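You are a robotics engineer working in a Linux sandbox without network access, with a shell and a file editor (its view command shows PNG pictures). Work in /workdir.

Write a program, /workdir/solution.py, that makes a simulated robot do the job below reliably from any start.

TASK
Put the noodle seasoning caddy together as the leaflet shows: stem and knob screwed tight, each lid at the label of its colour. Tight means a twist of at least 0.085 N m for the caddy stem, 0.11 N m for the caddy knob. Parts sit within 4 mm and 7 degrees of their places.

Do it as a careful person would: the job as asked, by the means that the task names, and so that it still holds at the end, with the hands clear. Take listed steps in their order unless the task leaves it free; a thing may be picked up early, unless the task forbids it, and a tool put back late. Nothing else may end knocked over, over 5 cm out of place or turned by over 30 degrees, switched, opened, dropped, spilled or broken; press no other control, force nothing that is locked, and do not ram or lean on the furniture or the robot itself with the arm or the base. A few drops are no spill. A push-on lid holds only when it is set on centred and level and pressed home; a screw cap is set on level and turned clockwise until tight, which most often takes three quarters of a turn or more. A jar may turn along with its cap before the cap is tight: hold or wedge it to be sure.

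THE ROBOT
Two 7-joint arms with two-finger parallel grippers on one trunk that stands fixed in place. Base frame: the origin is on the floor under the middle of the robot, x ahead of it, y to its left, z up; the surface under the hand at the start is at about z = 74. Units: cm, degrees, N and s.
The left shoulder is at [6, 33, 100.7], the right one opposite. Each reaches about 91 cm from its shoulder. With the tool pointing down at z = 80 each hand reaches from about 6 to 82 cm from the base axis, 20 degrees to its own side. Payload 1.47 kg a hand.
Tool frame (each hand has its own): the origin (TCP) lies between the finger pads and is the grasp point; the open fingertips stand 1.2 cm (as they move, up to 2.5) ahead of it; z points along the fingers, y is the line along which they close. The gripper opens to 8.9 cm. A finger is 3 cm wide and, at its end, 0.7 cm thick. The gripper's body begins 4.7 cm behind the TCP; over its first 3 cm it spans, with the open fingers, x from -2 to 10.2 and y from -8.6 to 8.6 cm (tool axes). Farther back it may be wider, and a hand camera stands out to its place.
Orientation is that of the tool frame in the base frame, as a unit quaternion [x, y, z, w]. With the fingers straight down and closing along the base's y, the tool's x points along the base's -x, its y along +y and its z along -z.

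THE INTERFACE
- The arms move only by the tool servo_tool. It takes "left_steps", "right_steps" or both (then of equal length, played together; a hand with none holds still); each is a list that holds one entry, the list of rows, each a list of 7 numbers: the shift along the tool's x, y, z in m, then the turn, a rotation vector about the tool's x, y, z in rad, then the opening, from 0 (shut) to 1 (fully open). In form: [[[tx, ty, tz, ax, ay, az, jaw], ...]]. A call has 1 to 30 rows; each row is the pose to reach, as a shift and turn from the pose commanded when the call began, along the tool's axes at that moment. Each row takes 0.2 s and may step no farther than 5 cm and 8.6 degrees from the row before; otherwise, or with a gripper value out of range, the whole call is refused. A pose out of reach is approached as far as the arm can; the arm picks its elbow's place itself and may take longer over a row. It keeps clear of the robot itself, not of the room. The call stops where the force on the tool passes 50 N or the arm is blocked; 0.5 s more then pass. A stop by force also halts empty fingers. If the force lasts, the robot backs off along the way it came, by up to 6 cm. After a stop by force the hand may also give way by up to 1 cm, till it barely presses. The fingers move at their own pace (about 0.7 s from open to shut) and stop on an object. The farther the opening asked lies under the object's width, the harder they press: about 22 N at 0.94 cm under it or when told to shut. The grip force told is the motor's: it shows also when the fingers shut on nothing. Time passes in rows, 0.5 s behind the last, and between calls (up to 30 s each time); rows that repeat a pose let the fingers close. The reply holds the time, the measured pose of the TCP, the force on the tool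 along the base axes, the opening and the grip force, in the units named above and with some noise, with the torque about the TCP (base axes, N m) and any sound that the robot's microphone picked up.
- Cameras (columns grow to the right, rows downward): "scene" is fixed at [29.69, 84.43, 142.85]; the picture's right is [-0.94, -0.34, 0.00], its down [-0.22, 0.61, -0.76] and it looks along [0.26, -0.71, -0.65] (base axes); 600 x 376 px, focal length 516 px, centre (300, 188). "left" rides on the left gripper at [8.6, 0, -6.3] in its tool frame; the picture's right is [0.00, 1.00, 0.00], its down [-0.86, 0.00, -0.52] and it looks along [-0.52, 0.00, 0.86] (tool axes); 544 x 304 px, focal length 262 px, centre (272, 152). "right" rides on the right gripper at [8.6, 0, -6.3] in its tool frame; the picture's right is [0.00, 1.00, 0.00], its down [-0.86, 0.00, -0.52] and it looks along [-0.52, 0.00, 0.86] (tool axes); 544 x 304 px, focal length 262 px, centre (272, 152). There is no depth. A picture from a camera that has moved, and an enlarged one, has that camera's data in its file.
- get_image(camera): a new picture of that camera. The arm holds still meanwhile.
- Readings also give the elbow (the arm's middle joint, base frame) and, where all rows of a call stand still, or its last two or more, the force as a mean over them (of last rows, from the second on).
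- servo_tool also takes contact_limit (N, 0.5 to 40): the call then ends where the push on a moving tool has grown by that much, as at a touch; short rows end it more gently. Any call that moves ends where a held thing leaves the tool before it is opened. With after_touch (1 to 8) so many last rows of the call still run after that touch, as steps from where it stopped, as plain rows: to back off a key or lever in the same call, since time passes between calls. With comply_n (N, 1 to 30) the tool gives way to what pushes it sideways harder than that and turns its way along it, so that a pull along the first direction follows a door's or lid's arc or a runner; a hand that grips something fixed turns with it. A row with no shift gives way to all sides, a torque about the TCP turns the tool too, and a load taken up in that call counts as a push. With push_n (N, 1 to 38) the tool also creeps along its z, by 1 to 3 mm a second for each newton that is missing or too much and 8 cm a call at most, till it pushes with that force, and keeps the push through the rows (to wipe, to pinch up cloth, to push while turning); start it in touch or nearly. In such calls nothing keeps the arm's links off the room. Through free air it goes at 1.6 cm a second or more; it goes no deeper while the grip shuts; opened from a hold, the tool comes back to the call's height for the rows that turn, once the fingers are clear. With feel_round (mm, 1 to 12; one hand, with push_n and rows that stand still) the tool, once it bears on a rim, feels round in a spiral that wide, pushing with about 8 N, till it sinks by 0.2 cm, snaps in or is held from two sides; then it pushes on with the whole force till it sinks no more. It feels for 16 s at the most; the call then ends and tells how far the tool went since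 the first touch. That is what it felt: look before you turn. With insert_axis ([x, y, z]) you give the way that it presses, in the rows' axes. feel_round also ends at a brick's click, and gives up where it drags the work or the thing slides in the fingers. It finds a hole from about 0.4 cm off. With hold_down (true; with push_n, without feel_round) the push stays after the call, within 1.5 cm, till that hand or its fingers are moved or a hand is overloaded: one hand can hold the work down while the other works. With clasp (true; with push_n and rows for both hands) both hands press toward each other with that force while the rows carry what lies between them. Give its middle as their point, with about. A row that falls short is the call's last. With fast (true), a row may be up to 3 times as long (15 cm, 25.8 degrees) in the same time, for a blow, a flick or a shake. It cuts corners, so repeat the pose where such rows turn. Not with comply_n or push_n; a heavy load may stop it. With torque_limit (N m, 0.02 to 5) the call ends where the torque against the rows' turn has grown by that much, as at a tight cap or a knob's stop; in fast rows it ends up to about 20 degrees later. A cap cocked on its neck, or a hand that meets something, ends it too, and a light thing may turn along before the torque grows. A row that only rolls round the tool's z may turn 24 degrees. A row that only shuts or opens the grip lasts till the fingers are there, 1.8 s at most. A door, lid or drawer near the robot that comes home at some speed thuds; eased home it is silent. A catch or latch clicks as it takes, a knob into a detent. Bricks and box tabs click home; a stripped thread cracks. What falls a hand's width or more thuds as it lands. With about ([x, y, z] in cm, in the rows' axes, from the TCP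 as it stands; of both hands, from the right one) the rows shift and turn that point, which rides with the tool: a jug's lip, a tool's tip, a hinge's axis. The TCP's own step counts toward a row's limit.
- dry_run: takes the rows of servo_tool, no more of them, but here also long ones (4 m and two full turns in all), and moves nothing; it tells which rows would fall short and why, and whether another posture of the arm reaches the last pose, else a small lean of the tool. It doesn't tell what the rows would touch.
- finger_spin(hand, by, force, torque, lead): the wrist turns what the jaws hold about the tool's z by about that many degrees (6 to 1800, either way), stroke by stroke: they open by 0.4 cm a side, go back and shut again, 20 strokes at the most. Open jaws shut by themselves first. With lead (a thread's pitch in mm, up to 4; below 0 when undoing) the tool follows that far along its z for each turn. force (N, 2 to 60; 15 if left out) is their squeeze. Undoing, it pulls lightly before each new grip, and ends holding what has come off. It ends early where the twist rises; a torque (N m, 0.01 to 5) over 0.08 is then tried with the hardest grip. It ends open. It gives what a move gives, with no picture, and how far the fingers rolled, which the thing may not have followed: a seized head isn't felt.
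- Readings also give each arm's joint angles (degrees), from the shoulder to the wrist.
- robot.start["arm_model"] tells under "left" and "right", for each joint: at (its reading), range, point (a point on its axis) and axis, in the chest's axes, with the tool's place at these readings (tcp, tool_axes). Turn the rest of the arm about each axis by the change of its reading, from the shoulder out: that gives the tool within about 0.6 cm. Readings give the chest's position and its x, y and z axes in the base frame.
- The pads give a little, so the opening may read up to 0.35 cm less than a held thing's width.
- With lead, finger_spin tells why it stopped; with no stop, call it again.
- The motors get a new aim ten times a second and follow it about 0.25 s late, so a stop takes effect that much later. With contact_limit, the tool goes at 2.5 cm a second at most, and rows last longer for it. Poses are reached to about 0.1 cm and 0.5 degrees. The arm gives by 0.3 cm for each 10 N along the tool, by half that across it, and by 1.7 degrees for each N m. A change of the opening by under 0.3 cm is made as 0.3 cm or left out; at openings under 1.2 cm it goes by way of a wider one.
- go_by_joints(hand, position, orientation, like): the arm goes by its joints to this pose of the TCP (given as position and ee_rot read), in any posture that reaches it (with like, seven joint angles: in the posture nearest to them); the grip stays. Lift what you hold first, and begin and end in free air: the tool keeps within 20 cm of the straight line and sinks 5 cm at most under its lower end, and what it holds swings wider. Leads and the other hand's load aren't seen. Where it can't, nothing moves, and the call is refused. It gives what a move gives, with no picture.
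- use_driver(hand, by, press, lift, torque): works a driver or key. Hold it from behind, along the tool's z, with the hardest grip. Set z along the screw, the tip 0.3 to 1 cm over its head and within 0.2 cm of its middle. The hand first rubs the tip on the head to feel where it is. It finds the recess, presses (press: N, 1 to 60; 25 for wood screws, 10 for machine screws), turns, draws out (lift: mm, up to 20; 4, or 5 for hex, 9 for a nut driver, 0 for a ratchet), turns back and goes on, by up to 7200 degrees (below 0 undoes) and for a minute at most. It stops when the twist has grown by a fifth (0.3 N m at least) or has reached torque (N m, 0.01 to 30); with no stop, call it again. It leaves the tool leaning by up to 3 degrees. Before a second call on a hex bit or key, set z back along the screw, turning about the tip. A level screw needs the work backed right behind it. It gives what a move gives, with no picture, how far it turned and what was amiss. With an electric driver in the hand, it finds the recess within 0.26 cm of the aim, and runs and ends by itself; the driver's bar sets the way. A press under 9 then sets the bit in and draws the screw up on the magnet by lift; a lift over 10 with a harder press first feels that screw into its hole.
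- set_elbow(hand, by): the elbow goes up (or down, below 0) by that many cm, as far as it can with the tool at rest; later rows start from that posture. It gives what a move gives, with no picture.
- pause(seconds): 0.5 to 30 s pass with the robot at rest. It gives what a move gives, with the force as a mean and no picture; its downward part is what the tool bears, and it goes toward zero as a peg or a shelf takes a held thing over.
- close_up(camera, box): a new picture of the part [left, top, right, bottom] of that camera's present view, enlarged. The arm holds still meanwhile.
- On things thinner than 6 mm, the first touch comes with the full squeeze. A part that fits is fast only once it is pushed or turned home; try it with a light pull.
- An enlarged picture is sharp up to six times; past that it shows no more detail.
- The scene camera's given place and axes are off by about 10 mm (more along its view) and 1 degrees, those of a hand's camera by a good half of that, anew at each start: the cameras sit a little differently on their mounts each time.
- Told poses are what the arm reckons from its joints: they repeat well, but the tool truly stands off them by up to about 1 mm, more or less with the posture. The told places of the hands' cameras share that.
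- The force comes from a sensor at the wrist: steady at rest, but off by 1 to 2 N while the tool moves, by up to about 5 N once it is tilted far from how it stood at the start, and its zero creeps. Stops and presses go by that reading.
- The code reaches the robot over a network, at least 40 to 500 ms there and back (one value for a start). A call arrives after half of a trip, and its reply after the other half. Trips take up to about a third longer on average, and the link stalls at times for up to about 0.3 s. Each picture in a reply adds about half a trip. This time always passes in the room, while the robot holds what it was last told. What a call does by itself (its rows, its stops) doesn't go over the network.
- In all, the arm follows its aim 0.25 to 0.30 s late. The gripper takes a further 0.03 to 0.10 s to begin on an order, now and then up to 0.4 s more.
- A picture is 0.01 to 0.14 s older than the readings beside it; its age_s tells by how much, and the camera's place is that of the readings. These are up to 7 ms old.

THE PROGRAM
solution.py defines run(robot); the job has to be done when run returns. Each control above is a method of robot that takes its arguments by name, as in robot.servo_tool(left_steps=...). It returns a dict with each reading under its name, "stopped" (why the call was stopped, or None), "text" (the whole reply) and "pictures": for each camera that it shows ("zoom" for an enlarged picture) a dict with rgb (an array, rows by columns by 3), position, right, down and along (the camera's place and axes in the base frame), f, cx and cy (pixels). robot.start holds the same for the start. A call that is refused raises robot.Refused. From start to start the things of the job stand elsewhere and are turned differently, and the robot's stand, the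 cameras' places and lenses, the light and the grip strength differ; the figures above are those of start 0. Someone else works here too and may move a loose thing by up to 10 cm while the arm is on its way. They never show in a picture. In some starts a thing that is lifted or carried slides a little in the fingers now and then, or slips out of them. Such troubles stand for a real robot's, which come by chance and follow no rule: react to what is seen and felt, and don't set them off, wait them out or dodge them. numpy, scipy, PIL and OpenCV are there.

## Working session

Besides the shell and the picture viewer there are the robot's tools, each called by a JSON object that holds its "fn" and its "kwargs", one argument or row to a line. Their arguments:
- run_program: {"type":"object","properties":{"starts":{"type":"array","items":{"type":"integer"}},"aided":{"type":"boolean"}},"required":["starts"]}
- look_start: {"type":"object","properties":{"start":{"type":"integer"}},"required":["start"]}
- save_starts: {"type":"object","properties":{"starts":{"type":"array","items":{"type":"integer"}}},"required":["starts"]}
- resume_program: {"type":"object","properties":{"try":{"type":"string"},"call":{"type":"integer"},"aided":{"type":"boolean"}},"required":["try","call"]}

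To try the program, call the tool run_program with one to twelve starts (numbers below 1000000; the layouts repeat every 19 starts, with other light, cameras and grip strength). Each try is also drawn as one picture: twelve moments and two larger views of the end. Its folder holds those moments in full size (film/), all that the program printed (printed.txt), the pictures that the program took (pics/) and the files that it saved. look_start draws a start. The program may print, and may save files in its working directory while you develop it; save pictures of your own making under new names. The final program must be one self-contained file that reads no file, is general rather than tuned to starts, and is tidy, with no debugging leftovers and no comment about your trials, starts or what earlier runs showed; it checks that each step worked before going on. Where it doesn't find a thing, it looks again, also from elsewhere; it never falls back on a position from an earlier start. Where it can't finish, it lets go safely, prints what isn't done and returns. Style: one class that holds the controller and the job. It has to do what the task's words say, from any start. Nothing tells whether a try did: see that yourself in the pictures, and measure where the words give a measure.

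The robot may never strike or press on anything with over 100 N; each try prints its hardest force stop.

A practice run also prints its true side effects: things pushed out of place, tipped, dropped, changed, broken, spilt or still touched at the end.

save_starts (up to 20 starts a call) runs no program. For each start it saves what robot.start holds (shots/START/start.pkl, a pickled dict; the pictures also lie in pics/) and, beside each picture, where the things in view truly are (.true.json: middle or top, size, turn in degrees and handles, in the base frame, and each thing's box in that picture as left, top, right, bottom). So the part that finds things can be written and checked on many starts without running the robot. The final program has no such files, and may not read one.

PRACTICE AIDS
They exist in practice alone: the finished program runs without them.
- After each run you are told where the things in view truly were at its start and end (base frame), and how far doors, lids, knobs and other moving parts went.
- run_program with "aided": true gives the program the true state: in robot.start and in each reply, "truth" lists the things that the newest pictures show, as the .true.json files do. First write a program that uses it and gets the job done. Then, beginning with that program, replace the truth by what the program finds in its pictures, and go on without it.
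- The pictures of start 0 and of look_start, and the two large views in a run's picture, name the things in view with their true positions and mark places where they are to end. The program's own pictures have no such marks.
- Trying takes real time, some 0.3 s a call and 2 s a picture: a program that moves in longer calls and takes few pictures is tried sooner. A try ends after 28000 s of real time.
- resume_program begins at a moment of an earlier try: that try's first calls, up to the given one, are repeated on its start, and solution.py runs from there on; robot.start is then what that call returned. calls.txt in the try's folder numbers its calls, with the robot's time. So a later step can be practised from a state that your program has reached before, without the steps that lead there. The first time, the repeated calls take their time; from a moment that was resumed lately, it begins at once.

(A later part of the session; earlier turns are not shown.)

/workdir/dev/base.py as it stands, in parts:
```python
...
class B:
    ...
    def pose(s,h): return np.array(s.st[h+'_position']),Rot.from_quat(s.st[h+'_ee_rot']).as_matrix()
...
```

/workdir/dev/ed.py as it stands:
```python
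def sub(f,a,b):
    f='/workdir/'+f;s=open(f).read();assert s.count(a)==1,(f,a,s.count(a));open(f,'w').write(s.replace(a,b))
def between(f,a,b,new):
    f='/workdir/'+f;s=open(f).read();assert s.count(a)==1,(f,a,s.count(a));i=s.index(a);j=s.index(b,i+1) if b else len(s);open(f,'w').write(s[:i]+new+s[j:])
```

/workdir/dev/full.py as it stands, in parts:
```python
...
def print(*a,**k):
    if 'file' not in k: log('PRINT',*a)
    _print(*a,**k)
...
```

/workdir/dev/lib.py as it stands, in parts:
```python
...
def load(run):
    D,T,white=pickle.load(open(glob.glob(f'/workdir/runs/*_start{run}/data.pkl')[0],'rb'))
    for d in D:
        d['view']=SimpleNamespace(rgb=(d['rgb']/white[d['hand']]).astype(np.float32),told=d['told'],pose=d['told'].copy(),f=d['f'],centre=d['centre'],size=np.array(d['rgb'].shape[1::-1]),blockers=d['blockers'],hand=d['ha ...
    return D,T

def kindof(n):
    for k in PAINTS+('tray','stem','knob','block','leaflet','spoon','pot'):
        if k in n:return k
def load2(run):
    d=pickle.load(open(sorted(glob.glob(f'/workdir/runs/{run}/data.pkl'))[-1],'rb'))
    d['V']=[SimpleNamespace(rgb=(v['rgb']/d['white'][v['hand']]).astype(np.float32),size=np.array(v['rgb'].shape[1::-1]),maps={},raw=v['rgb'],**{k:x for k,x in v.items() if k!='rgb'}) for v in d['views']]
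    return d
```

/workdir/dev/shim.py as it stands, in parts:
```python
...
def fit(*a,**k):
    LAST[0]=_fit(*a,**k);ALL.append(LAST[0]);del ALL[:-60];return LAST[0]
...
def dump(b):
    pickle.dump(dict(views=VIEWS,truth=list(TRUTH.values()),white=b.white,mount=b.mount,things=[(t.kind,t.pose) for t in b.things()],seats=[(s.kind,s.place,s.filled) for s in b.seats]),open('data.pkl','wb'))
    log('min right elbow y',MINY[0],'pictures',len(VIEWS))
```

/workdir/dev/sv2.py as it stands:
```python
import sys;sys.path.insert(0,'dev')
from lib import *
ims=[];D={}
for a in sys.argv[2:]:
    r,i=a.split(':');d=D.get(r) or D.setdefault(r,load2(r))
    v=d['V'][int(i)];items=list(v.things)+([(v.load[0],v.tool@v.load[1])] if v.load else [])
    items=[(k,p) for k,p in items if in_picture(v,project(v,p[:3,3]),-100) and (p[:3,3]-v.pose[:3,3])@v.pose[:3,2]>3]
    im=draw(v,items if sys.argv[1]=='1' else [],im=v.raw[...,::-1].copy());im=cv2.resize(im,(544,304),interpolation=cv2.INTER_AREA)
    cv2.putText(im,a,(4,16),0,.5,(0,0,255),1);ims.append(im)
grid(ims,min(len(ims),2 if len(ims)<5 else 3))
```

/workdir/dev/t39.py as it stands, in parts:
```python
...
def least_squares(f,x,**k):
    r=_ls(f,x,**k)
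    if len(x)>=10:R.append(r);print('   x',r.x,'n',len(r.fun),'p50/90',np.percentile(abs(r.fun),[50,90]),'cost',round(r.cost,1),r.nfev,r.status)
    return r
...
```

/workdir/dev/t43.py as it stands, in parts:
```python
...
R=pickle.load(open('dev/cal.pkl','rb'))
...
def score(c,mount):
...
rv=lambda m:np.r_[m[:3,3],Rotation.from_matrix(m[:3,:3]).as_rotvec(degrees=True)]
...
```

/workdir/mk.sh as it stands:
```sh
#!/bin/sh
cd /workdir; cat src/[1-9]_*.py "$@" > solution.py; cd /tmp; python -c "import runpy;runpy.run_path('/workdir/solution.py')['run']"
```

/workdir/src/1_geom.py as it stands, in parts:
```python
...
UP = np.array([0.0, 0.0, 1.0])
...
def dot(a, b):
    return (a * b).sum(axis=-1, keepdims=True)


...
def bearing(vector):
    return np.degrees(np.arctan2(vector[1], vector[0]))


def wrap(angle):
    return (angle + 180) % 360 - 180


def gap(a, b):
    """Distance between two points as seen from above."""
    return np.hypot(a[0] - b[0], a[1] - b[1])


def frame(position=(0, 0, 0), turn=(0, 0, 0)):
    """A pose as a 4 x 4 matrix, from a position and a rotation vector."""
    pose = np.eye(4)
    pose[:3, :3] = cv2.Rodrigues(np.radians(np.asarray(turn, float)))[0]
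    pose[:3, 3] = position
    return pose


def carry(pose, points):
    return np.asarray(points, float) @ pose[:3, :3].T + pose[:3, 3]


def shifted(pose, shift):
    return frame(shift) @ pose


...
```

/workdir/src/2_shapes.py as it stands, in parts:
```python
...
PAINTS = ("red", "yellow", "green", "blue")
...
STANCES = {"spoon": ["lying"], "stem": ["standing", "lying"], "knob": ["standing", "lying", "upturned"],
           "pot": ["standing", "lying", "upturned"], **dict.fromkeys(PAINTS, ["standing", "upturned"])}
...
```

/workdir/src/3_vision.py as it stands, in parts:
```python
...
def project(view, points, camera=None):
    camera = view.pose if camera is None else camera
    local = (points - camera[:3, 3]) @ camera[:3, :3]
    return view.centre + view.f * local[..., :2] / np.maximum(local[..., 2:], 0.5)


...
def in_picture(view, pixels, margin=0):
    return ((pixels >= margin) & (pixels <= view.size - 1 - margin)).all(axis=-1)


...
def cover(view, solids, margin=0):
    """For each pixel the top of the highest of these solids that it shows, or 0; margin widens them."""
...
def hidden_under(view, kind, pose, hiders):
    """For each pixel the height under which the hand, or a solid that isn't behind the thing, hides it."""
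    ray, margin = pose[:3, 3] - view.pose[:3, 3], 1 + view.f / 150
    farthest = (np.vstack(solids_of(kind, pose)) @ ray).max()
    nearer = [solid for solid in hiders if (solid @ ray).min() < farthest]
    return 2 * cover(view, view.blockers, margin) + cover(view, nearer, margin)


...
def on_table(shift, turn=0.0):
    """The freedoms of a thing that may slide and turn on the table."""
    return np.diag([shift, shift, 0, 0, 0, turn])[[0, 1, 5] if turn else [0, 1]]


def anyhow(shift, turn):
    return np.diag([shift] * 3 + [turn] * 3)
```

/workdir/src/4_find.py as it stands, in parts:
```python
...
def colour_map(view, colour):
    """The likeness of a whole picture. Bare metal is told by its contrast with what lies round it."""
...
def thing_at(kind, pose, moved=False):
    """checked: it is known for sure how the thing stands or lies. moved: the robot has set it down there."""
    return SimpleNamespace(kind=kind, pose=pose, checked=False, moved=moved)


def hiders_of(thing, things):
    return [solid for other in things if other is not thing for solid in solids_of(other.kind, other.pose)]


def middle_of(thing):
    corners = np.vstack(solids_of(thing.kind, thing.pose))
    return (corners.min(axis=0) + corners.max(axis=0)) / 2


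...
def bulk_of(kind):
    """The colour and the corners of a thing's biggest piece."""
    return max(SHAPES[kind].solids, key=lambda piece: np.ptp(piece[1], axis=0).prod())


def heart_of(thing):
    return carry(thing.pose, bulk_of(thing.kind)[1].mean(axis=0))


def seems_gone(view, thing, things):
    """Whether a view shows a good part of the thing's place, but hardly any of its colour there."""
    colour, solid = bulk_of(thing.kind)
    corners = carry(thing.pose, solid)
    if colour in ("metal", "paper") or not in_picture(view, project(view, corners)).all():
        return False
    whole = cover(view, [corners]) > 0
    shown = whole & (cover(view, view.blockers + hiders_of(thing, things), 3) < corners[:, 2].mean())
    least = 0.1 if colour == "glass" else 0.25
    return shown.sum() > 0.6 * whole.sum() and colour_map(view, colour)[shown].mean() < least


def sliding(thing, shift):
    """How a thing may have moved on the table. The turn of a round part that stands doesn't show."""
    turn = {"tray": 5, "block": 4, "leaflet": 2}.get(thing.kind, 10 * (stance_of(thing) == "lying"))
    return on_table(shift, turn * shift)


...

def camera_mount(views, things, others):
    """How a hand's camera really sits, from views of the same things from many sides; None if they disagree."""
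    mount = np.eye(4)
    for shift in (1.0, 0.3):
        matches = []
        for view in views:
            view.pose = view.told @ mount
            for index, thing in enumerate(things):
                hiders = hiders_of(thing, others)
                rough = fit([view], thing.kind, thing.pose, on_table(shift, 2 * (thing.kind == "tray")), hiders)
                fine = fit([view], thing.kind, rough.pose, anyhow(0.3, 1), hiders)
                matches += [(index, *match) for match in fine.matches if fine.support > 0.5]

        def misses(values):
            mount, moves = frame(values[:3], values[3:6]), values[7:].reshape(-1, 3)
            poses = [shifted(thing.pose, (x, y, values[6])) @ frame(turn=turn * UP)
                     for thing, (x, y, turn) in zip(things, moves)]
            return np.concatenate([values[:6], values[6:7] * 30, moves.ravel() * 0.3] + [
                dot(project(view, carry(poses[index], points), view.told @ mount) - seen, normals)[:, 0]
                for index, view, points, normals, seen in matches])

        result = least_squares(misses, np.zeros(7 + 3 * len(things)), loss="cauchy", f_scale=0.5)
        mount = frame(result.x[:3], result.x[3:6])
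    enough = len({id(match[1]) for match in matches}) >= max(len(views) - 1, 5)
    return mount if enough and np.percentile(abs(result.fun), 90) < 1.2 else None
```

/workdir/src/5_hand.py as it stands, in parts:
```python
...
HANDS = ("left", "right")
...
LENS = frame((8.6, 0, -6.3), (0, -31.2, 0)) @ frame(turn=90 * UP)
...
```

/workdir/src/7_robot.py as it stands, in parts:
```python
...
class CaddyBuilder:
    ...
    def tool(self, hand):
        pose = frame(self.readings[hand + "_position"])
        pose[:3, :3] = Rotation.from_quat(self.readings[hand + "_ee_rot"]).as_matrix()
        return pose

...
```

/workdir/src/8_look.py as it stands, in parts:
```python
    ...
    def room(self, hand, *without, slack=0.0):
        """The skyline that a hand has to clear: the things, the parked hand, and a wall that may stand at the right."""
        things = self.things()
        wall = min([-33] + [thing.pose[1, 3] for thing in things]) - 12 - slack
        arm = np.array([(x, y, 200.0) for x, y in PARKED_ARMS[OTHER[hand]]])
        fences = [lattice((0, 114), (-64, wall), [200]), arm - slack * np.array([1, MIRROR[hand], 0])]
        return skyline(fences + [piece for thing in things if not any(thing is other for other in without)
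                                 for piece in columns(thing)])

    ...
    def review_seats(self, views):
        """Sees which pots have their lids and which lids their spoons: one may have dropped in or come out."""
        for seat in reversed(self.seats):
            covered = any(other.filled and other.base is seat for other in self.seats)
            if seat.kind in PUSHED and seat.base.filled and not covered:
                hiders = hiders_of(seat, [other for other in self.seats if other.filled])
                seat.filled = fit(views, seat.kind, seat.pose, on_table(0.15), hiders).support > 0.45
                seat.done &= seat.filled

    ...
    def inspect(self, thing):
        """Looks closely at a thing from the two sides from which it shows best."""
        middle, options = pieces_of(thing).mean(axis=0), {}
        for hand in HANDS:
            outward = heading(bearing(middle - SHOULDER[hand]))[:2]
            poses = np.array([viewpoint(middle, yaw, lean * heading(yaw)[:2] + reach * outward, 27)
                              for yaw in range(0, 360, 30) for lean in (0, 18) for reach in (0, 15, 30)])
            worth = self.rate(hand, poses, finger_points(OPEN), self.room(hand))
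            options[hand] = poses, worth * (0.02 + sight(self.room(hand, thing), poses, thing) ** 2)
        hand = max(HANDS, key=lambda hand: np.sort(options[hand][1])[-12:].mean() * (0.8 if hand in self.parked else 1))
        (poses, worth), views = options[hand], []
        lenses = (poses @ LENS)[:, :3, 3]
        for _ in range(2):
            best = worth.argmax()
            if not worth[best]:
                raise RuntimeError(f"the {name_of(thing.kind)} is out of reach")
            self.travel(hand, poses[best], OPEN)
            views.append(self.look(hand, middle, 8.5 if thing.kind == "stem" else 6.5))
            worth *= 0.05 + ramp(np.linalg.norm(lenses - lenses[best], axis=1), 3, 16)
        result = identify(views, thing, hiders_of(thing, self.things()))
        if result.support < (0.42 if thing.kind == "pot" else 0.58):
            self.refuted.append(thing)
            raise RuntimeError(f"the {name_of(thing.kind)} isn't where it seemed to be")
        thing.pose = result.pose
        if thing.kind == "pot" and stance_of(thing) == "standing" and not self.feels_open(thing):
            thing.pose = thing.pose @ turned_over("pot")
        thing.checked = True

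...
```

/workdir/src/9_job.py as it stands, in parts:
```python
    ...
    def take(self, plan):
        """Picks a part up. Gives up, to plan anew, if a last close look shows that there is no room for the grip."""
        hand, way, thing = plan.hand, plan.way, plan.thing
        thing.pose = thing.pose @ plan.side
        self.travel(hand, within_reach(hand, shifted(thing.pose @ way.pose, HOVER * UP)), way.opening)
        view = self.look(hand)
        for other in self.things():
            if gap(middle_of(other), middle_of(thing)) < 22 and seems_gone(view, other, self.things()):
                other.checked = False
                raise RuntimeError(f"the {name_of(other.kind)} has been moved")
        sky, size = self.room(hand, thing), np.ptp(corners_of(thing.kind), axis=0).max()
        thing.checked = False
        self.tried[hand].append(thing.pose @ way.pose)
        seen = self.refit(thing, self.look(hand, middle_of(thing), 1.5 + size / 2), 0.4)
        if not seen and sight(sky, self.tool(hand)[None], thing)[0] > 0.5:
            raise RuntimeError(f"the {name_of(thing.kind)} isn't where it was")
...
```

```bash
cd /workdir && cat > /tmp/e.py <<'EOF'
import sys,re;sys.path.insert(0,'/workdir/dev')
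from ed import *
between('src/4_find.py','def camera_mount(views, things, others):',None,'''def camera_mount(views, things, others):
    """How a hand's camera really sits, from views of the same things from many sides; None if they disagree.

    The other unknowns are the things' height and places, and by how much the tool stands off its told
    poses: by one tilt in all views, and by a little in each. All are counted in their usual sizes.
    """
    sizes = np.r_[[0.55] * 6, 0.03, 0.3, 0.3, [3, 3, 5] * len(things), ([0.04] * 3 + [0.15] * 3) * len(views)]

    def misses(amounts):
        mount, height, tilt, moves, errors = np.split(amounts * sizes, np.cumsum([6, 1, 2, 3 * len(things)]))
        poses = [shifted(thing.pose, (x, y, *height)) @ frame(turn=turn * UP)
                 for thing, (x, y, turn) in zip(things, moves.reshape(-1, 3))]
        result = [amounts]
        for view, error, found in zip(views, errors.reshape(-1, 6), matches):
            tcp = (view.told @ np.linalg.inv(LENS))[:3, 3]
            camera = frame(tcp + error[:3], error[3:] + (*tilt, 0)) @ shifted(view.told, -tcp) @ frame(mount[:3], mount[3:])
            pixels = np.concatenate([[], *(dot(project(view, carry(poses[index], points), camera) - seen, normals)[:, 0]
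                                           for index, _, points, normals, seen in found)])
            result.append(pixels * np.sqrt(200 / max(len(pixels), 200)))
        return np.concatenate(result)

    amounts, mount = 0 * sizes, np.eye(4)
    for shift in (1.0, 0.3):
        matches = [[] for _ in views]
        for view, found in zip(views, matches):
            view.pose = view.told @ mount
            for index, thing in enumerate(things):
                hiders = hiders_of(thing, others)
                rough = fit([view], thing.kind, thing.pose, on_table(shift, 2 * (thing.kind == "tray")), hiders)
                fine = fit([view], thing.kind, rough.pose, anyhow(0.3, 1), hiders)
                found += [(index, *match) for match in fine.matches if fine.support > 0.5]
        amounts = least_squares(misses, amounts, loss="soft_l1", f_scale=1.5, ftol=1e-5).x
        mount = frame(*np.split((amounts * sizes)[:6], 2))
    errors = amounts[len(amounts) - 6 * len(views):].reshape(-1, 6)
    agreeing = sum(bool(found) and abs(error).max() < 4 for found, error in zip(matches, errors))
    return mount if agreeing >= max(len(views) - 1, 5) else None

''')
sub('src/4_find.py','''            camera = frame(tcp + error[:3], error[3:] + (*tilt, 0)) @ shifted(view.told, -tcp) @ frame(mount[:3], mount[3:])
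''','''            camera = shifted(view.told, -tcp) @ frame(mount[:3], mount[3:])
            camera = frame(tcp + error[:3], error[3:] + (*tilt, 0)) @ camera
''')
EOF
python /tmp/e.py; cat > dev/t44.py <<'EOF'
import sys,os,time;sys.path.insert(0,'dev')
from t43 import *
import lib,copy
_ls=least_squares;X=[0]
def ls(f,x,**k):
    r=_ls(f,x,**k)
    if len(x)>=10:X[0]=r
    return r
lib.least_squares=ls
LL={h:[] for h in HANDS};HH={h:[] for h in HANDS}
for run in list(R)[int(sys.argv[1])::2]:
    d=load2(run)
    for hand in R[run]:
        V=[v for v in d['V'][:30] if v.zoom and v.hand==hand and np.allclose(v.pose,v.told)][:7]
        things=[thing_at(*t) for t in V[0].things]
        marks=[t for t in things if t.kind in (PAINTS if hand=='right' else ['tray'])]
        target=min(marks,key=lambda t:gap(t.pose[:,3],(46,-5)));marks=[t for t in marks if gap(t.pose[:,3],target.pose[:,3])<14]
        t0=time.time();m=camera_mount(V,marks,things);t1=time.time()-t0;e=abs(X[0].x[-6*len(V):]).max();nf=X[0].nfev
        if m is None:print(run,hand,'NONE');continue
        L,H=score(R[run][hand],m);LL[hand]+=list(np.linalg.norm(L,axis=1));HH[hand]+=list(H)
        extra=''
        if run[:3]=='024':
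            V[1].told=shifted(V[1].told,(.7,.5,0));m2=camera_mount(V,marks,things);extra=('corrupt',m2 is not None and rv(m2)-rv(m))
        print(run,hand,rv(m),round(e,1),nf,round(t1,1),*extra,flush=True)
rms=lambda a:round(float(np.sqrt(np.mean(np.square(a)))),3) if len(a) else None
print({h:(len(LL[h]),rms(LL[h]),rms(HH[h])) for h in HANDS})
EOF
(OMP_NUM_THREADS=1 timeout 570 python dev/t44.py 0 > /tmp/a.txt 2>&1 & OMP_NUM_THREADS=1 timeout 570 python dev/t44.py 1 >/tmp/b.txt 2>&1; wait); cat /tmp/a.txt /tmp/b.txt | cut -c1-150
```

```text
019_start14 left [ 0.24  0.14  1.49 -0.34 -0.48 -0.02] 0.9 3 3.4
019_start14 right [ 0.58  0.53 -1.08  0.69  0.28  0.06] 0.4 6 2.1
019_start17 left [ 0.26 -0.07  0.82  0.08 -0.56 -0.24] 0.4 3 3.1
019_start17 right [ 0.29  0.43 -0.08 -0.63 -0.54  0.  ] 0.7 3 1.9
019_start3 left [-0.27  0.23 -0.8   0.59 -1.11 -0.28] 0.9 3 3.3
019_start3 right [-0.03  0.19  0.4   0.27  0.39 -0.06] 1.0 4 3.4
021_start21 left [-0.44  0.03 -0.06  0.1   0.43  0.36] 0.7 3 3.1
021_start21 right [ 0.19 -0.08  0.26  0.35  0.24  0.08] 1.1 4 2.9
021_start25 left [-0.44  0.23 -0.77  0.43 -0.23 -0.39] 0.5 3 2.9
021_start25 right [-0.37 -0.09  0.53 -0.1   0.4   0.69] 0.8 4 1.9
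021_start28 left [-0.54 -0.05 -0.68  0.47 -0.57 -0.09] 0.5 3 3.1
021_start28 right [-0.34  0.24 -0.25  0.53 -0.33  0.17] 1.2 7 2.2
021_start30 left [ 0.24  0.04 -0.43 -0.72 -0.28 -0.14] 0.5 3 3.1
021_start30 right [-0.66  0.17 -1.25  0.3   0.02  0.18] 1.2 6 2.3
021_start33 left [-0.67  0.26 -0.39 -0.13  0.47  0.56] 0.4 3 3.4
021_start33 right [ 0.3   0.57 -0.52  0.07 -0.52 -0.05] 0.9 6 2.7
023_start28 left [-0.57 -0.05 -0.67  0.47 -0.49 -0.19] 0.7 3 3.2
023_start28 right [-0.37  0.28 -0.23  0.6  -0.27  0.24] 1.0 6 2.3
023_start33 left [-0.67  0.25 -0.4  -0.16  0.48  0.58] 0.5 3 3.4
023_start33 right [ 0.38  0.58 -0.52  0.1  -0.64 -0.02] 1.2 15 3.2
024_start44 left [ 0.22  0.09 -0.93 -0.34  0.04  0.05] 0.6 3 3.1 corrupt [-0.03  0.05 -0.01  0.    0.04 -0.14]
024_start44 right [ 0.04 -0.24  1.24 -0.62 -0.03  0.14] 1.1 5 2.1 corrupt [-0.07  0.05  0.02  0.1   0.06 -0.09]
{'left': (55, 0.077, 0.028), 'right': (12, 0.156, 0.121)}
019_start16 left [-0.2  -0.03  0.14  0.16 -0.04 -0.71] 0.4 3 3.1
019_start18 left [-0.55  0.18  0.99 -0.23 -0.18 -0.04] 0.8 3 3.3
019_start18 right [ 0.17 -0.49 -2.    0.16  0.18 -0.08] 1.2 4 2.1
019_start5 left [-0.65 -0.31 -0.14 -0.46  0.55  0.07] 0.7 3 3.2
021_start24 left [-0.19 -0.21 -0.56  0.02  0.13  0.44] 0.9 3 3.4
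021_start24 right [ 0.39 -0.12  0.76 -0.55 -0.42  0.13] 2.0 4 3.0
021_start27 left [-0.11  0.69  0.11  0.09  0.23  0.14] 1.1 3 3.5
021_start27 right [ 0.53  0.42 -0.09 -0.27  0.19 -0.04] 0.9 5 3.0
021_start29 left [ 0.02 -0.03 -0.43 -0.04  0.24 -0.03] 0.6 3 3.0
021_start29 right [ 0.3  -0.37 -0.35  0.8   0.49  0.03] 2.3 4 4.0
021_start32 left [-0.23 -0.5   0.29  0.3  -0.04  0.2 ] 0.8 3 3.5
021_start32 right [ 0.1   0.93 -0.05 -0.08  0.74 -0.26] 2.5 5 3.1
021_start35 left [-0.04  0.49 -0.33  0.38 -0.38 -0.29] 0.7 3 3.2
021_start35 right [ 0.37  0.55 -1.16  0.35  0.46  0.35] 1.1 4 4.5
023_start29 left [ 0.01 -0.04 -0.42 -0.03  0.24 -0.04] 0.8 3 3.1
023_start29 right [ 0.31 -0.39 -0.35  0.75  0.48 -0.04] 1.0 6 4.2
024_start38 left [-0.68  0.16 -0.69 -1.01 -0.26  0.55] 1.1 3 3.4 corrupt [-0.08  0.05  0.    0.02  0.13 -0.3 ]
024_start38 right [-0.62 -0.49  0.72 -0.12  0.27  0.19] 0.8 4 2.0 corrupt [-0.18 -0.02  0.   -0.02  0.26 -0.25]
024_start50 left [ 0.4  -0.31 -1.12  0.06  0.44 -0.04] 0.8 3 3.4 corrupt [-0.06  0.04 -0.    0.01  0.08 -0.19]
024_start50 right [ 0.13 -0.32  0.11  0.31  0.19 -0.07] 1.6 4 1.9 corrupt [-0.07  0.05  0.02  0.08  0.07 -0.23]
{'left': (40, 0.11, 0.032), 'right': (8, 0.126, 0.052)}
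```

```bash
cd /workdir && python dev/sv2.py 0 024_start38:111 024_start38:112 024_start38:113 024_start38:114 024_start38:128 024_start38:164 024_start38:165 024_start38:166 024_start38:167
```

```text
(no output)
```

View /workdir/v/a.png

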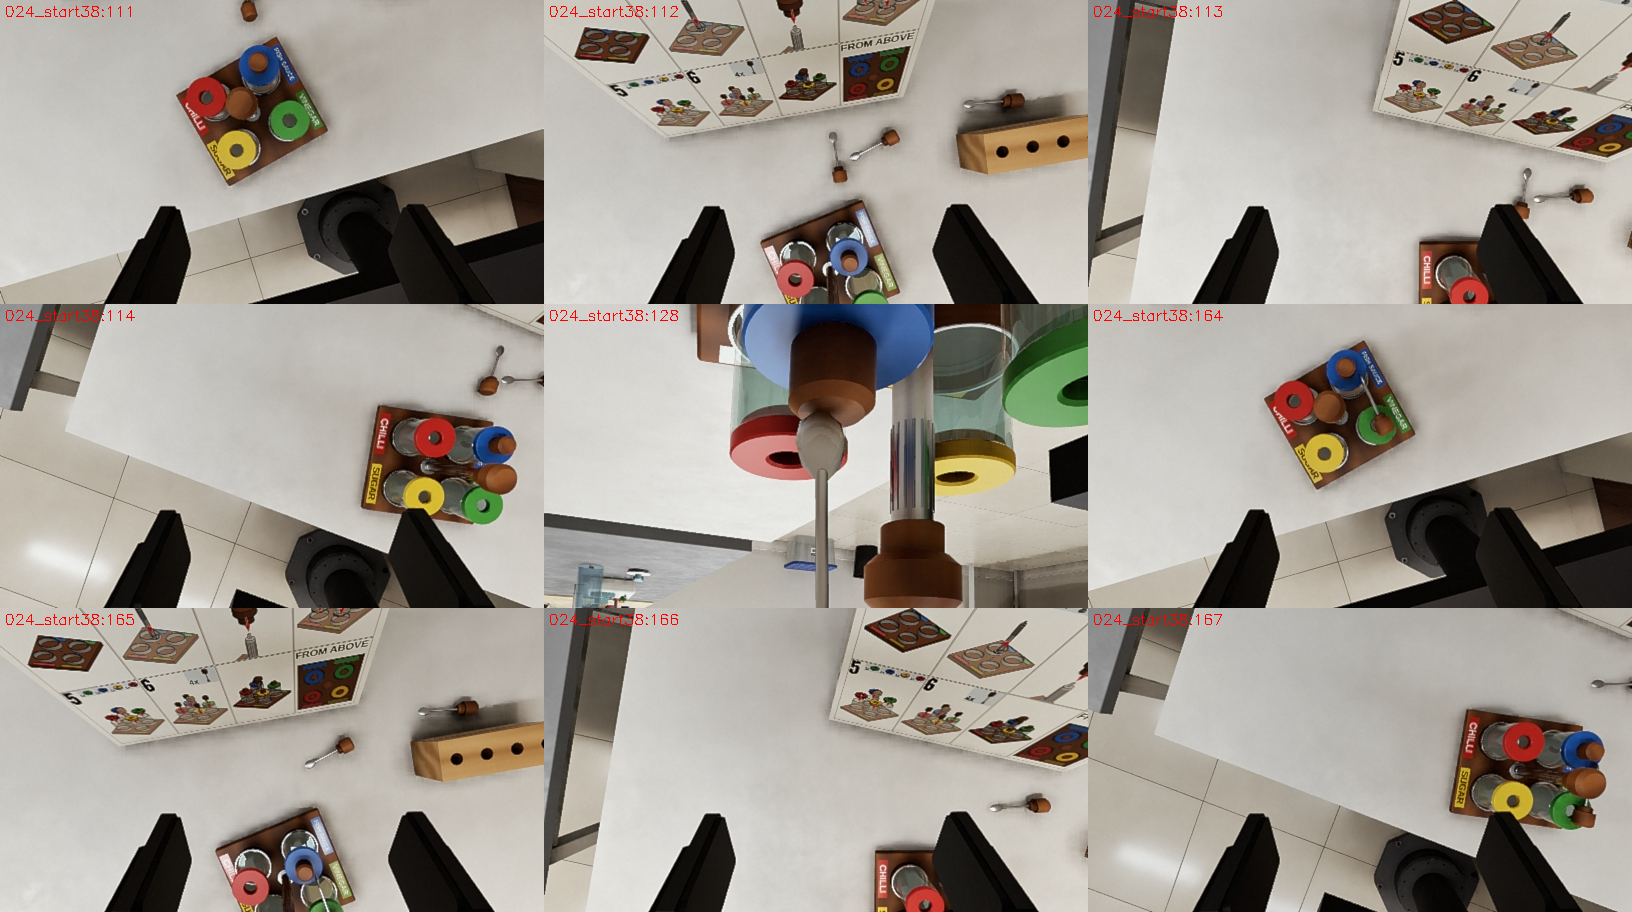

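```bash
cd /workdir && cat > dev/t45.py <<'EOF'
import sys,os,time;sys.path.insert(0,'dev')
from lib import *
def colour_share(views, thing, things):
    colour, solid = bulk_of(thing.kind)
    corners = carry(thing.pose, solid);a=n=0
    for view in views:
        if in_picture(view, project(view, corners)).all():
            mask=hidden_under(view,thing.kind,thing.pose,hiders_of(thing,things))
            shown=(cover(view,[corners])>0)&(mask<corners[:,2].mean())
            a+=colour_map(view,colour)[shown].sum();n+=shown.sum()
    return a/(n+1),n
out=[]
for f in sorted(glob.glob('runs/*/data.pkl'))[int(sys.argv[1])::2]:
    r=f.split('/')[1]
    if int(r[:3])<15:continue
    d=load2(r);V=d['V'];i=22
    if not d['seats']:continue
    while i<len(V)-7:
        S=V[i:i+8]
        if not(all(not v.zoom and not v.load and v.tool[2,3]>108 for v in S) and [v.hand for v in S]==['right']*4+['left']*4):i+=1;continue
        i+=8
        T={(t['name'],tuple(t['centre'])):t for v in S for t in v.truth or []}.values()
        tr=[t for t in T if 'tray' in t['name']]
        if not tr:continue
        old=S[0].things[0][1];yaw=tr[0]['yaw'];yaw+=180*(abs(wrap(yaw-bearing(old[:,0])))>90)
        tray=frame((*tr[0]['centre'][:2],74),yaw*UP);seats=[]
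        for k,p,_ in d['seats']:
            s=thing_at(k,tray@p);mid=carry(s.pose,{'spoon':(0,0,-2.45),'stem':(0,0,6.25),'knob':(0,0,1.7),'pot':(0,0,3.4)}.get(k,(0,0,.8)))
            s.true=any(kindof(t['name'])==k and np.linalg.norm(t['centre']-mid)<.9 for t in T);seats.append(s)
        if sum(s.true for s in seats)<6:continue
        for j,s in enumerate(seats):
            if j<6 or j>=10 and not seats[j-4].true:continue
            others=[o for o in seats if o.true or o is s]
            if j<10:others=[o for o in others if o is not seats[j+4]]
            sh,n=colour_share(S,s,others);sup=fit(S,s.kind,s.pose,on_table(.15),hiders_of(s,others)).support
            out.append((r,i-8,'lid' if j<10 else 'spoon',seats[j if j<10 else j-4].kind,s.true,j<10 and seats[j+4].true,sh,n,sup))
pickle.dump(out,open(f'/tmp/rs{sys.argv[1]}.pkl','wb'))
EOF
(OMP_NUM_THREADS=1 timeout 570 python dev/t45.py 0 & OMP_NUM_THREADS=1 timeout 570 python dev/t45.py 1; wait); python - <<'EOF'
import pickle,numpy as np
np.set_printoptions(precision=2,suppress=True,linewidth=150)
o=pickle.load(open('/tmp/rs0.pkl','rb'))+pickle.load(open('/tmp/rs1.pkl','rb'))
for k in('lid','spoon'):
  for t in(True,False):
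    L=[x for x in o if x[2]==k and x[4]==t and not x[5]];a=np.array([x[6:] for x in L])
    print(k,t,len(L),'share',np.percentile(a[:,0],[0,5,50,95,100]),'n',np.percentile(a[:,1],[0,50]),'support',np.percentile(a[:,2],[0,5,50,95,100]))
    L.sort(key=lambda x:x[6]*(1 if t else -1));print('   ',[(x[0],x[1],x[3],round(float(x[6]),2),round(float(x[8]),2)) for x in L[:4]])
EOF
```

```text
Traceback (most recent call last):
  File "/workdir/dev/t45.py", line 22, in <module>
    T={(t['name'],tuple(t['centre'])):t for v in S for t in v.truth or []}.values()
                                                            ^^^^^^^
AttributeError: 'types.SimpleNamespace' object has no attribute 'truth'
Traceback (most recent call last):
  File "<stdin>", line 3, in <module>
FileNotFoundError: [Errno 2] No such file or directory: '/tmp/rs0.pkl'
```

```bash
cd /workdir && sed -i "s/for t in v.truth or \[\]/for t in getattr(v,'truth',0) or []/" dev/t45.py; cat > dev/t45b.py <<'EOF'
import pickle,numpy as np
np.set_printoptions(precision=2,suppress=True,linewidth=150)
o=pickle.load(open('/tmp/rs0.pkl','rb'))+pickle.load(open('/tmp/rs1.pkl','rb'))
for k in('lid','spoon'):
  for t in(True,False):
    L=[x for x in o if x[2]==k and x[4]==t and not x[5]];a=np.array([x[6:] for x in L])
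    print(k,t,len(L),'share',np.percentile(a[:,0],[0,5,50,95,100]),'n',np.percentile(a[:,1],[0,50]),'support',np.percentile(a[:,2],[0,5,50,95,100]))
    L.sort(key=lambda x:x[6]*(1 if t else -1));print('   ',[(x[0],x[1],x[3],round(float(x[6]),2),round(float(x[8]),2)) for x in L[:4]])
EOF
(OMP_NUM_THREADS=1 timeout 570 python dev/t45.py 0 & OMP_NUM_THREADS=1 timeout 570 python dev/t45.py 1; wait); python dev/t45b.py
```

```text
lid True 191 share [0.38 0.48 0.83 0.87 0.9 ] n [1546. 4259.] support [0.3  0.46 0.81 0.93 0.95]
    [('024_start38', 240, 'green', 0.38, 0.42), ('024_start38', 168, 'green', 0.4, 0.44), ('024_start38', 264, 'green', 0.46, 0.58), ('024_start38', 256, 'green', 0.46, 0.6)]
lid False 29 share [0.   0.   0.   0.05 0.09] n [2782. 4253.] support [0.05 0.05 0.1  0.25 0.28]
    [('021_start33', 58, 'yellow', 0.09, 0.13), ('021_start27', 67, 'yellow', 0.05, 0.25), ('021_start28', 74, 'yellow', 0.05, 0.28), ('019_start17', 100, 'yellow', 0.03, 0.11)]
spoon True 244 share [0.34 0.45 0.66 0.79 0.84] n [ 646.  1335.5] support [0.33 0.41 0.76 0.98 1.  ]
    [('024_start38', 232, 'blue', 0.34, 0.37), ('024_start38', 160, 'blue', 0.35, 0.35), ('024_start38', 224, 'blue', 0.36, 0.35), ('024_start38', 184, 'blue', 0.36, 0.35)]
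spoon False 191 share [0.   0.   0.03 0.5  0.6 ] n [ 628. 1299.] support [0.01 0.1  0.2  0.44 0.55]
    [('024_start38', 256, 'green', 0.6, 0.52), ('024_start38', 264, 'green', 0.6, 0.52), ('024_start38', 224, 'green', 0.6, 0.52), ('024_start38', 232, 'green', 0.59, 0.55)]
```

```bash
cd /workdir && sed -i "s/and not x\[5\]\]/and not x[5] and x[0]!='024_start38']/" dev/t45b.py && python dev/t45b.py; python - <<'EOF'
import pickle,numpy as np
o=pickle.load(open('/tmp/rs0.pkl','rb'))+pickle.load(open('/tmp/rs1.pkl','rb'))
for c in('red','yellow','green','blue'):
  for t in(True,False):
    a=np.array([x[6] for x in o if x[2]=='spoon' and x[3]==c and x[4]==t and x[0]!='024_start38']);print(c,t,len(a),np.percentile(a,[0,10,50,90,100]).round(2))
a=np.array([x[6] for x in o if x[2]=='lid' and x[5]]);print('lid with spoon',np.percentile(a,[0,10,50,90,100]).round(2))
EOF
```

```text
lid True 139 share [0.48 0.69 0.84 0.87 0.9 ] n [1546. 4224.] support [0.61 0.69 0.87 0.93 0.95]
    [('021_start35', 72, 'green', 0.48, 0.82), ('021_start25', 74, 'green', 0.66, 0.89), ('021_start25', 92, 'green', 0.66, 0.9), ('019_start17', 100, 'green', 0.68, 0.87)]
lid False 29 share [0.   0.   0.   0.05 0.09] n [2782. 4253.] support [0.05 0.05 0.1  0.25 0.28]
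    [('021_start33', 58, 'yellow', 0.09, 0.13), ('021_start27', 67, 'yellow', 0.05, 0.25), ('021_start28', 74, 'yellow', 0.05, 0.28), ('019_start17', 100, 'yellow', 0.03, 0.11)]
spoon True 228 share [0.45 0.55 0.66 0.79 0.84] n [ 646. 1321.] support [0.49 0.56 0.78 0.98 1.  ]
    [('017_start5', 109, 'blue', 0.45, 0.54), ('017_start5', 134, 'blue', 0.46, 0.5), ('019_start17', 165, 'blue', 0.52, 0.68), ('019_start17', 145, 'blue', 0.52, 0.68)]
spoon False 139 share [0.   0.   0.02 0.05 0.07] n [ 628. 1205.] support [0.01 0.1  0.2  0.31 0.43]
    [('021_start25', 92, 'yellow', 0.07, 0.23), ('021_start25', 74, 'yellow', 0.07, 0.25), ('016_start17', 198, 'yellow', 0.06, 0.11), ('016_start1', 83, 'yellow', 0.05, 0.19)]
red True 31 [0.58 0.62 0.7  0.76 0.78]
red False 64 [0.   0.01 0.03 0.04 0.05]
yellow True 54 [0.68 0.71 0.76 0.81 0.84]
yellow False 27 [0.01 0.03 0.05 0.05 0.07]
green True 75 [0.55 0.63 0.65 0.71 0.75]
green False 21 [0.   0.   0.   0.   0.01]
blue True 68 [0.45 0.55 0.59 0.65 0.67]
blue False 27 [0.   0.   0.   0.   0.01]
lid with spoon [0.32 0.52 0.62 0.67 0.73]
```

```bash
cd /workdir && cat > /tmp/e.py <<'EOF'
import sys,re;sys.path.insert(0,'/workdir/dev')
from ed import *
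between('src/4_find.py','def seems_gone(view, thing, things):','def sliding(','''def is_there(views, thing, things, unseen):
    """Whether a thing's colour shows at its place. unseen is the answer if no view shows a good part of that."""
    colour, solid = bulk_of(thing.kind)
    corners, shares = carry(thing.pose, solid), []
    for view in views:
        if colour not in ("metal", "paper") and in_picture(view, project(view, corners)).all():
            whole = cover(view, [corners]) > 0
            shown = whole & (hidden_under(view, thing.kind, thing.pose, hiders_of(thing, things)) < corners[:, 2].mean())
            if shown.sum() > 0.6 * whole.sum():
                shares.append(colour_map(view, colour)[shown].mean())
    return np.mean(shares) > (0.1 if colour == "glass" else 0.22) if shares else unseen


''')
sub('src/4_find.py','''            whole = cover(view, [corners]) > 0
            shown = whole & (hidden_under(view, thing.kind, thing.pose, hiders_of(thing, things)) < corners[:, 2].mean())
''','''            whole, tops = cover(view, [corners]) > 0, hidden_under(view, thing.kind, thing.pose, hiders)
            shown = whole & (tops < corners[:, 2].mean())
''')
sub('src/4_find.py','''    corners, shares = carry(thing.pose, solid), []''','''    corners, hiders, shares = carry(thing.pose, solid), hiders_of(thing, things), []''')
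sub('src/9_job.py','''seems_gone(view, other, self.things()):''','''not is_there([view], other, self.things(), True):''')
sub('src/8_look.py','''                hiders = hiders_of(seat, [other for other in self.seats if other.filled])
                seat.filled = fit(views, seat.kind, seat.pose, on_table(0.15), hiders).support > 0.45
''','''                seat.filled = is_there(views, seat, [other for other in self.seats if other.filled], seat.filled)
''')
sub('src/8_look.py','''        if result.support < (0.42 if thing.kind == "pot" else 0.58):
''','''        heart = heart_of(thing_at(thing.kind, result.pose))
        twin = any(other.kind == thing.kind and gap(heart_of(other), heart) < 1.5
                   for other in self.loose if other is not thing)
        if twin or result.support < (0.42 if thing.kind == "pot" else 0.58):
''')
EOF
python /tmp/e.py; sed -n '/^\[13[0-9][0-9]\]/,/^\[1470\]/p' runs/024_start44/log.txt | head -32 | cut -c1-200| sed 's/np.float64//g; s/array//g'
cat > dev/t46.py <<'EOF'
import sys,os,time;sys.path.insert(0,'dev')
src=open('dev/t45.py').read()
src=src.replace("sh,n=colour_share(S,s,others);sup=fit(S,s.kind,s.pose,on_table(.15),hiders_of(s,others)).support","a=is_there(S,s,others,None);sh=n=sup=0\n            if a!=s.true and not(j<10 and seats[j+4].true):print(r,i-8,j,s.kind,s.true,a)")
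src=src.replace("    if not d['seats']:continue\n","""    if not d['seats']:continue
    for n,v in enumerate(V):
        if n>21 and not v.zoom and not v.load and v.tool[2,3]<100 and getattr(v,'truth',0):
            th=[thing_at(*t) for t in v.things]
            for t in th:
                if gap(middle_of(t),v.tool[:,3])<25 and not is_there([v],t,th,True):print('gone',r,n,t.kind,min([round(gap(x['centre'],middle_of(t)),1) for x in v.truth if kindof(x['name'])==t.kind]+[99]))
""").replace("pickle.dump(out","print(len(out));(out").replace("open(f'/tmp/rs{sys.argv[1]}.pkl','wb')","0")
exec(src)
EOF
(OMP_NUM_THREADS=1 timeout 570 python dev/t46.py 0 & OMP_NUM_THREADS=1 timeout 570 python dev/t46.py 1; wait)
```

```text
[1312]   inspect spoon 117 lying [71.96  0.22 75.25] axis [-0.01  1.    0.02] 0.82 err [-0.01 -0.03 -0.01]
[1312] PLAN spoon lyin [71.96  0.22] left SEAT [61.4  11.54] worth 0.97 w 2.5 open 4.3 z 77.0 yaw -89 lean [  1. -47.] call 569
[1330]   refit spoon [119] True 0.89 [71.98  0.36 75.25] err [ 0.01  0.11 -0.01]
[1340]   shut 2.44 [71.98  2.68 77.15] [0.1, 0.2, -0.6]
[1350]   load 120 0.84 d [ 0.08 -0.06  0.11] tilt 1.1 w 2.44 err [-0.09 -0.03 -0.11]
[1352]   load 121 0.78 d [0.01 0.04 0.  ] tilt 0.3 w 2.44 err [-0.11 -0.01 -0.03]
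[1352]   refit blue [122] True 0.99 [61.5 11.6 81.7] err [0.  0.1 0. ]
[1364]   down False [61.46 11.62 84.13] [0.1, -0.1, -0.4]
[1374]   home -0.16 [-0.1, -0.1, 0.3]
[1376] PLAN spoon lyin [ 70.85 -34.07] right SHIFT [ 57. -18.] worth 0.33 w 2.8 open 4.6 z 77.9 yaw -109 lean [0. 0.] call 599
[1393]   refit spoon [124] True 0.86 [ 70.78 -34.07  75.24] err [-0.02 -0.16 -0.  ]
[1402]   shut 2.84 [ 71.38 -34.17  77.94] [0.2, -0.5, 0.3]
[1402]   endgrip 2.84 125
[1402] PRINT Setback: the right hand has no free way
[1402] PRINT Setback: the right hand has no free way
[1408]   down True [ 70.79 -34.13  75.23] [0.2, -0.4, 0.1]
[1440]   tray [126, 133] True 0.92 (([56.76,  7.53]), (85.7), ([-0.04, -0.07,  0.  ]))
[1440]   seats DDDDDDDDDDD-D-
[1440] recognise [126, 133] missing [] tray(57,8) leaflet(84,10) block(70,-21) spoon(65,-16) spoon(71,-34)
[1461]   inspect spoon 135 lying [ 71.04 -33.89  75.25] axis [ 0.95 -0.3   0.02] 0.82 err [ 0.01 -0.14 -0.  ]
[1461] PLAN spoon lyin [ 71.04 -33.89] right SHIFT [72.  0.] worth 0.34 w 2.8 open 4.6 z 77.8 yaw -96 lean [-9. -6.] call 648
[1479]   refit spoon [137] True 0.83 [ 70.97 -33.91  75.25] err [-0.06 -0.14 -0.  ]
[1489]   shut 2.03 [ 72.1  -33.63  78.37] [-0.5, 0.1, 6.7]
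[1489]   endgrip 2.03 138
[1502]   load 139 0.69 d [-0.32  0.32  0.13] tilt 3.9 w 2.03 err [-0.09 -0.18 -0.08]
[1508]   down True [72.    0.02 75.1 ] [1.2, -1.2, 1.6]
[1525]   inspect spoon 141 lying [72.18  0.   75.24] axis [0.02 0.99 0.14] 0.86 err [-0.06 -0.12 -0.  ]
[1525] PLAN spoon lyin [72.18  0.  ] left SEAT [52.12  3.53] worth 0.95 w 2.5 open 4.3 z 77.2 yaw -91 lean [ -1. -32.] call 679
[1543]   refit spoon [143] True 0.78 [72.21  0.1  75.24] err [-0.05 -0.03 -0.  ]
[1552]   shut 2.44 [72.27  1.9  77.31] [0.0, 0.0, -0.7]
[1563]   load 144 0.87 d [ 0.11 -0.01  0.12] tilt 1.0 w 2.44 err [ 0.05 -0.02 -0.1 ]
[1566]   load 145 0.90 d [-0.05 -0.01 -0.05] tilt 0.3 w 2.44 err [-0.    0.05 -0.08]
374
017_start5 79 9 red True None
017_start5 94 9 red True None
017_start5 109 9 red True None
024_start38 160 10 spoon False True
024_start38 168 10 spoon False True
024_start38 176 10 spoon False True
024_start38 184 10 spoon False True
024_start38 192 10 spoon False True
024_start38 200 10 spoon False True
024_start38 208 10 spoon False True
024_start38 216 10 spoon False True
024_start38 224 10 spoon False True
024_start38 232 10 spoon False True
024_start38 240 10 spoon False True
024_start38 248 10 spoon False True
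024_start38 256 10 spoon False True
024_start38 264 10 spoon False True
525
```

```bash
cd /workdir && grep -B6 -A8 "missed the blue" runs/024_start44/log.txt | cut -c1-220| sed 's/np.float64//g; s/array//g'; grep -h "has been moved" runs/0{15,16,17,19,2}*/log.txt | head; grep -l "has been moved" runs/*/log.txt; grep -A8 "slide plan 0" runs/024_start{44,50}/log.txt | cut -c1-200| sed 's/np.float64//g; s/array//g'
```

```text
[843]   tray [71] True 0.77 (([56.89,  7.66]), (88.6), ([0.09, 0.06, 0.  ]))
[850]   down True [52.63 11.99 76.35] [-1.0, -1.2, -1.3]
[868]   wiggle None [52.76 12.12 75.28] [-5.9, 0.6, 9.5]
[870]   press (9,) {} [52.78 12.1  75.28] [-7.2, 0.9, 10.9]
[874] PLAN blue stan [ 44.35 -17.15] left SEAT [61.32 11.88] worth 0.99 w 5.5 open 7.7 z 76.8 yaw -50 lean [0. 0.] call 341
[886]   refit blue [73] True 0.94 [ 44.36 -17.02  74.  ] err [ 0.06 -0.02  0.  ]
[898] PRINT Setback: the fingers missed the blue lid
[930]   tray [74, 81] True 0.94 (([56.75,  7.53]), (85.8), ([-0.05, -0.07,  0.  ]))
[930]   seats DDDDDD--------
[930] recognise [74, 81] missing [] tray(57,8) leaflet(84,10) block(70,-21) red(59,-22) yellow(42,-6) green(61,-8) blue(47,-24) spoon(72,8) spoon(80,-23) spoon(65,-16) spoon(71,-34)
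[948]   inspect blue 83 standing [ 46.67 -24.15  73.8 ] axis [-0.01 -0.    1.  ] 0.93 err [-0.04 -0.05 -0.2 ]
[948] PLAN green stan [60.62 -7.88] right SEAT [60.76  2.9 ] worth 0.98 w 5.5 open 7.7 z 76.8 yaw 110 lean [0. 0.] call 381
[964]   refit green [85] True 0.85 [60.57 -7.8  74.  ] err [-0.03  0.    0.  ]
[972]   shut 5.31 [60.55 -7.79 76.81] [0.0, -0.3, 0.8]
[988]   load 86 0.95 d [ 0.16  0.15 -0.12] tilt 0.0 w 5.31 err [-0.01 -0.16  0.15]
runs/013_start0/log.txt
runs/014_start0/log.txt
runs/024_start44/log.txt:[1642] PRINT slide plan 0.9802998934168329
runs/024_start44/log.txt-[1642] PLAN block stan [ 69.59 -20.59] right SHIFT [ 65.79 -20.62] worth 0.98 w 6.0 open 8.2 z 81.6 yaw 91 lean [0. 0.] call 731
runs/024_start44/log.txt-[1655]   refit block [152] True 1.00 [ 69.54 -20.72  74.  ] err [ 0.04 -0.22  0.  ]
runs/024_start44/log.txt-[1664]   shut 6.0 [ 69.52 -20.64  81.67] [1.5, -0.4, 0.4]
runs/024_start44/log.txt-[1694]   inspect spoon 154 lying [62.63 29.76 75.24] axis [-0.48  0.87  0.14] 0.80 err [ 0.   -0.07 -0.  ]
runs/024_start44/log.txt-[1694] PLAN spoon lyin [62.63 29.76] left SEAT [52.77 12.17] worth 0.89 w 2.5 open 4.3 z 77.5 yaw -59 lean [  9. -32.] call 760
runs/024_start44/log.txt-[1710]   refit spoon [156] True 0.81 [62.7  29.85 75.24] err [ 0.05  0.02 -0.  ]
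runs/024_start44/log.txt-[1717]   shut 2.49 [62.15 31.55 77.47] [0.1, 0.1, -0.6]
runs/024_start44/log.txt-[1728]   load 157 0.91 d [ 0.08 -0.04  0.08] tilt 0.6 w 2.49 err [-0.06 -0.06 -0.07]
--
runs/024_start50/log.txt:[1532] PRINT slide plan 0.8718502731406499
runs/024_start50/log.txt-[1532] PLAN block stan [73.25 -7.97] right SHIFT [69.45 -7.86] worth 0.87 w 6.0 open 8.2 z 81.7 yaw 88 lean [ 0. 13.] call 630
runs/024_start50/log.txt-[1547]   refit block [128] True 0.88 [73.32 -7.93 74.  ] err [ 0.12 -0.03  0.  ]
runs/024_start50/log.txt-[1557]   shut 5.98 [73.33 -7.86 81.72] [-2.2, 2.8, -0.4]
runs/024_start50/log.txt-[1580]   inspect spoon 130 lying [57.03  2.93 75.24] axis [-0.82 -0.56  0.14] 0.87 err [ 0.04 -0.11 -0.  ]
runs/024_start50/log.txt-[1580] PLAN spoon lyin [57.03  2.93] left SEAT [52.38 31.11] worth 0.92 w 2.5 open 4.3 z 77.2 yaw 34 lean [26. 18.] call 656
runs/024_start50/log.txt-[1600]   refit spoon [132] True 0.90 [57.01  2.97 75.24] err [ 0.01 -0.06 -0.  ]
runs/024_start50/log.txt-[1608]   shut 2.45 [55.48  1.94 77.19] [0.0, -1.5, 1.4]
runs/024_start50/log.txt-[1627]   load 133 0.94 d [ 0.07 -0.02  0.06] tilt 0.2 w 2.45 err [-0.   -0.04 -0.14]
```

```bash
cd /workdir && cat > /tmp/e.py <<'EOF'
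import sys,re;sys.path.insert(0,'/workdir/dev')
from ed import *
sub('src/8_look.py','''        wall = min([-33] + [thing.pose[1, 3] for thing in things]) - 12 - slack
''','''        places = [thing.pose for thing in things] + ([self.load.origin] if self.load else [])
        wall = min([-33] + [place[1, 3] for place in places]) - 12 - slack
''')
sub('src/8_look.py','''"""The skyline that a hand has to clear: the things, the parked hand, and a wall that may stand at the right."""''','''"""The skyline that a hand has to clear: the things, the parked hand, and a possible wall at the right."""''')
EOF
python /tmp/e.py; cat > dev/t47.py <<'EOF'
import sys;sys.path.insert(0,'dev')
from lib import *
d=load2('024_start44');c=Counter()
for n,v in enumerate(d['V']):
    if n>21 and not v.zoom and not v.load and v.tool[2,3]<100:
        th=[thing_at(*t) for t in v.things]
        for t in th:
            if t.kind in STANCES and t.pose[2,3]<75.5:
                for s in ((6,0,0),(0,6,0)):
                    g=thing_at(t.kind,shifted(t.pose,s))
                    if min(gap(heart_of(g),heart_of(o)) for o in th)>5:c[t.kind,is_there([v],g,[o for o in th if o is not t],None)]+=1
print(c)
EOF
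python dev/t47.py; awk 'length>120{print FILENAME": "FNR": "$0}' src/*.py; ./mk.sh dev/shim.py dev/full.py
```

```text
Counter({('spoon', None): 92, ('pot', None): 24, ('spoon', np.False_): 16, ('blue', None): 15, ('yellow', None): 13, ('green', None): 11, ('red', None): 9, ('blue', np.False_): 5, ('yellow', np.False_): 5, ('pot', np.False_): 3, ('green', np.False_): 2, ('knob', None): 2, ('stem', None): 2, ('pot', np.True_): 2, ('knob', np.False_): 2, ('red', np.False_): 2})
```

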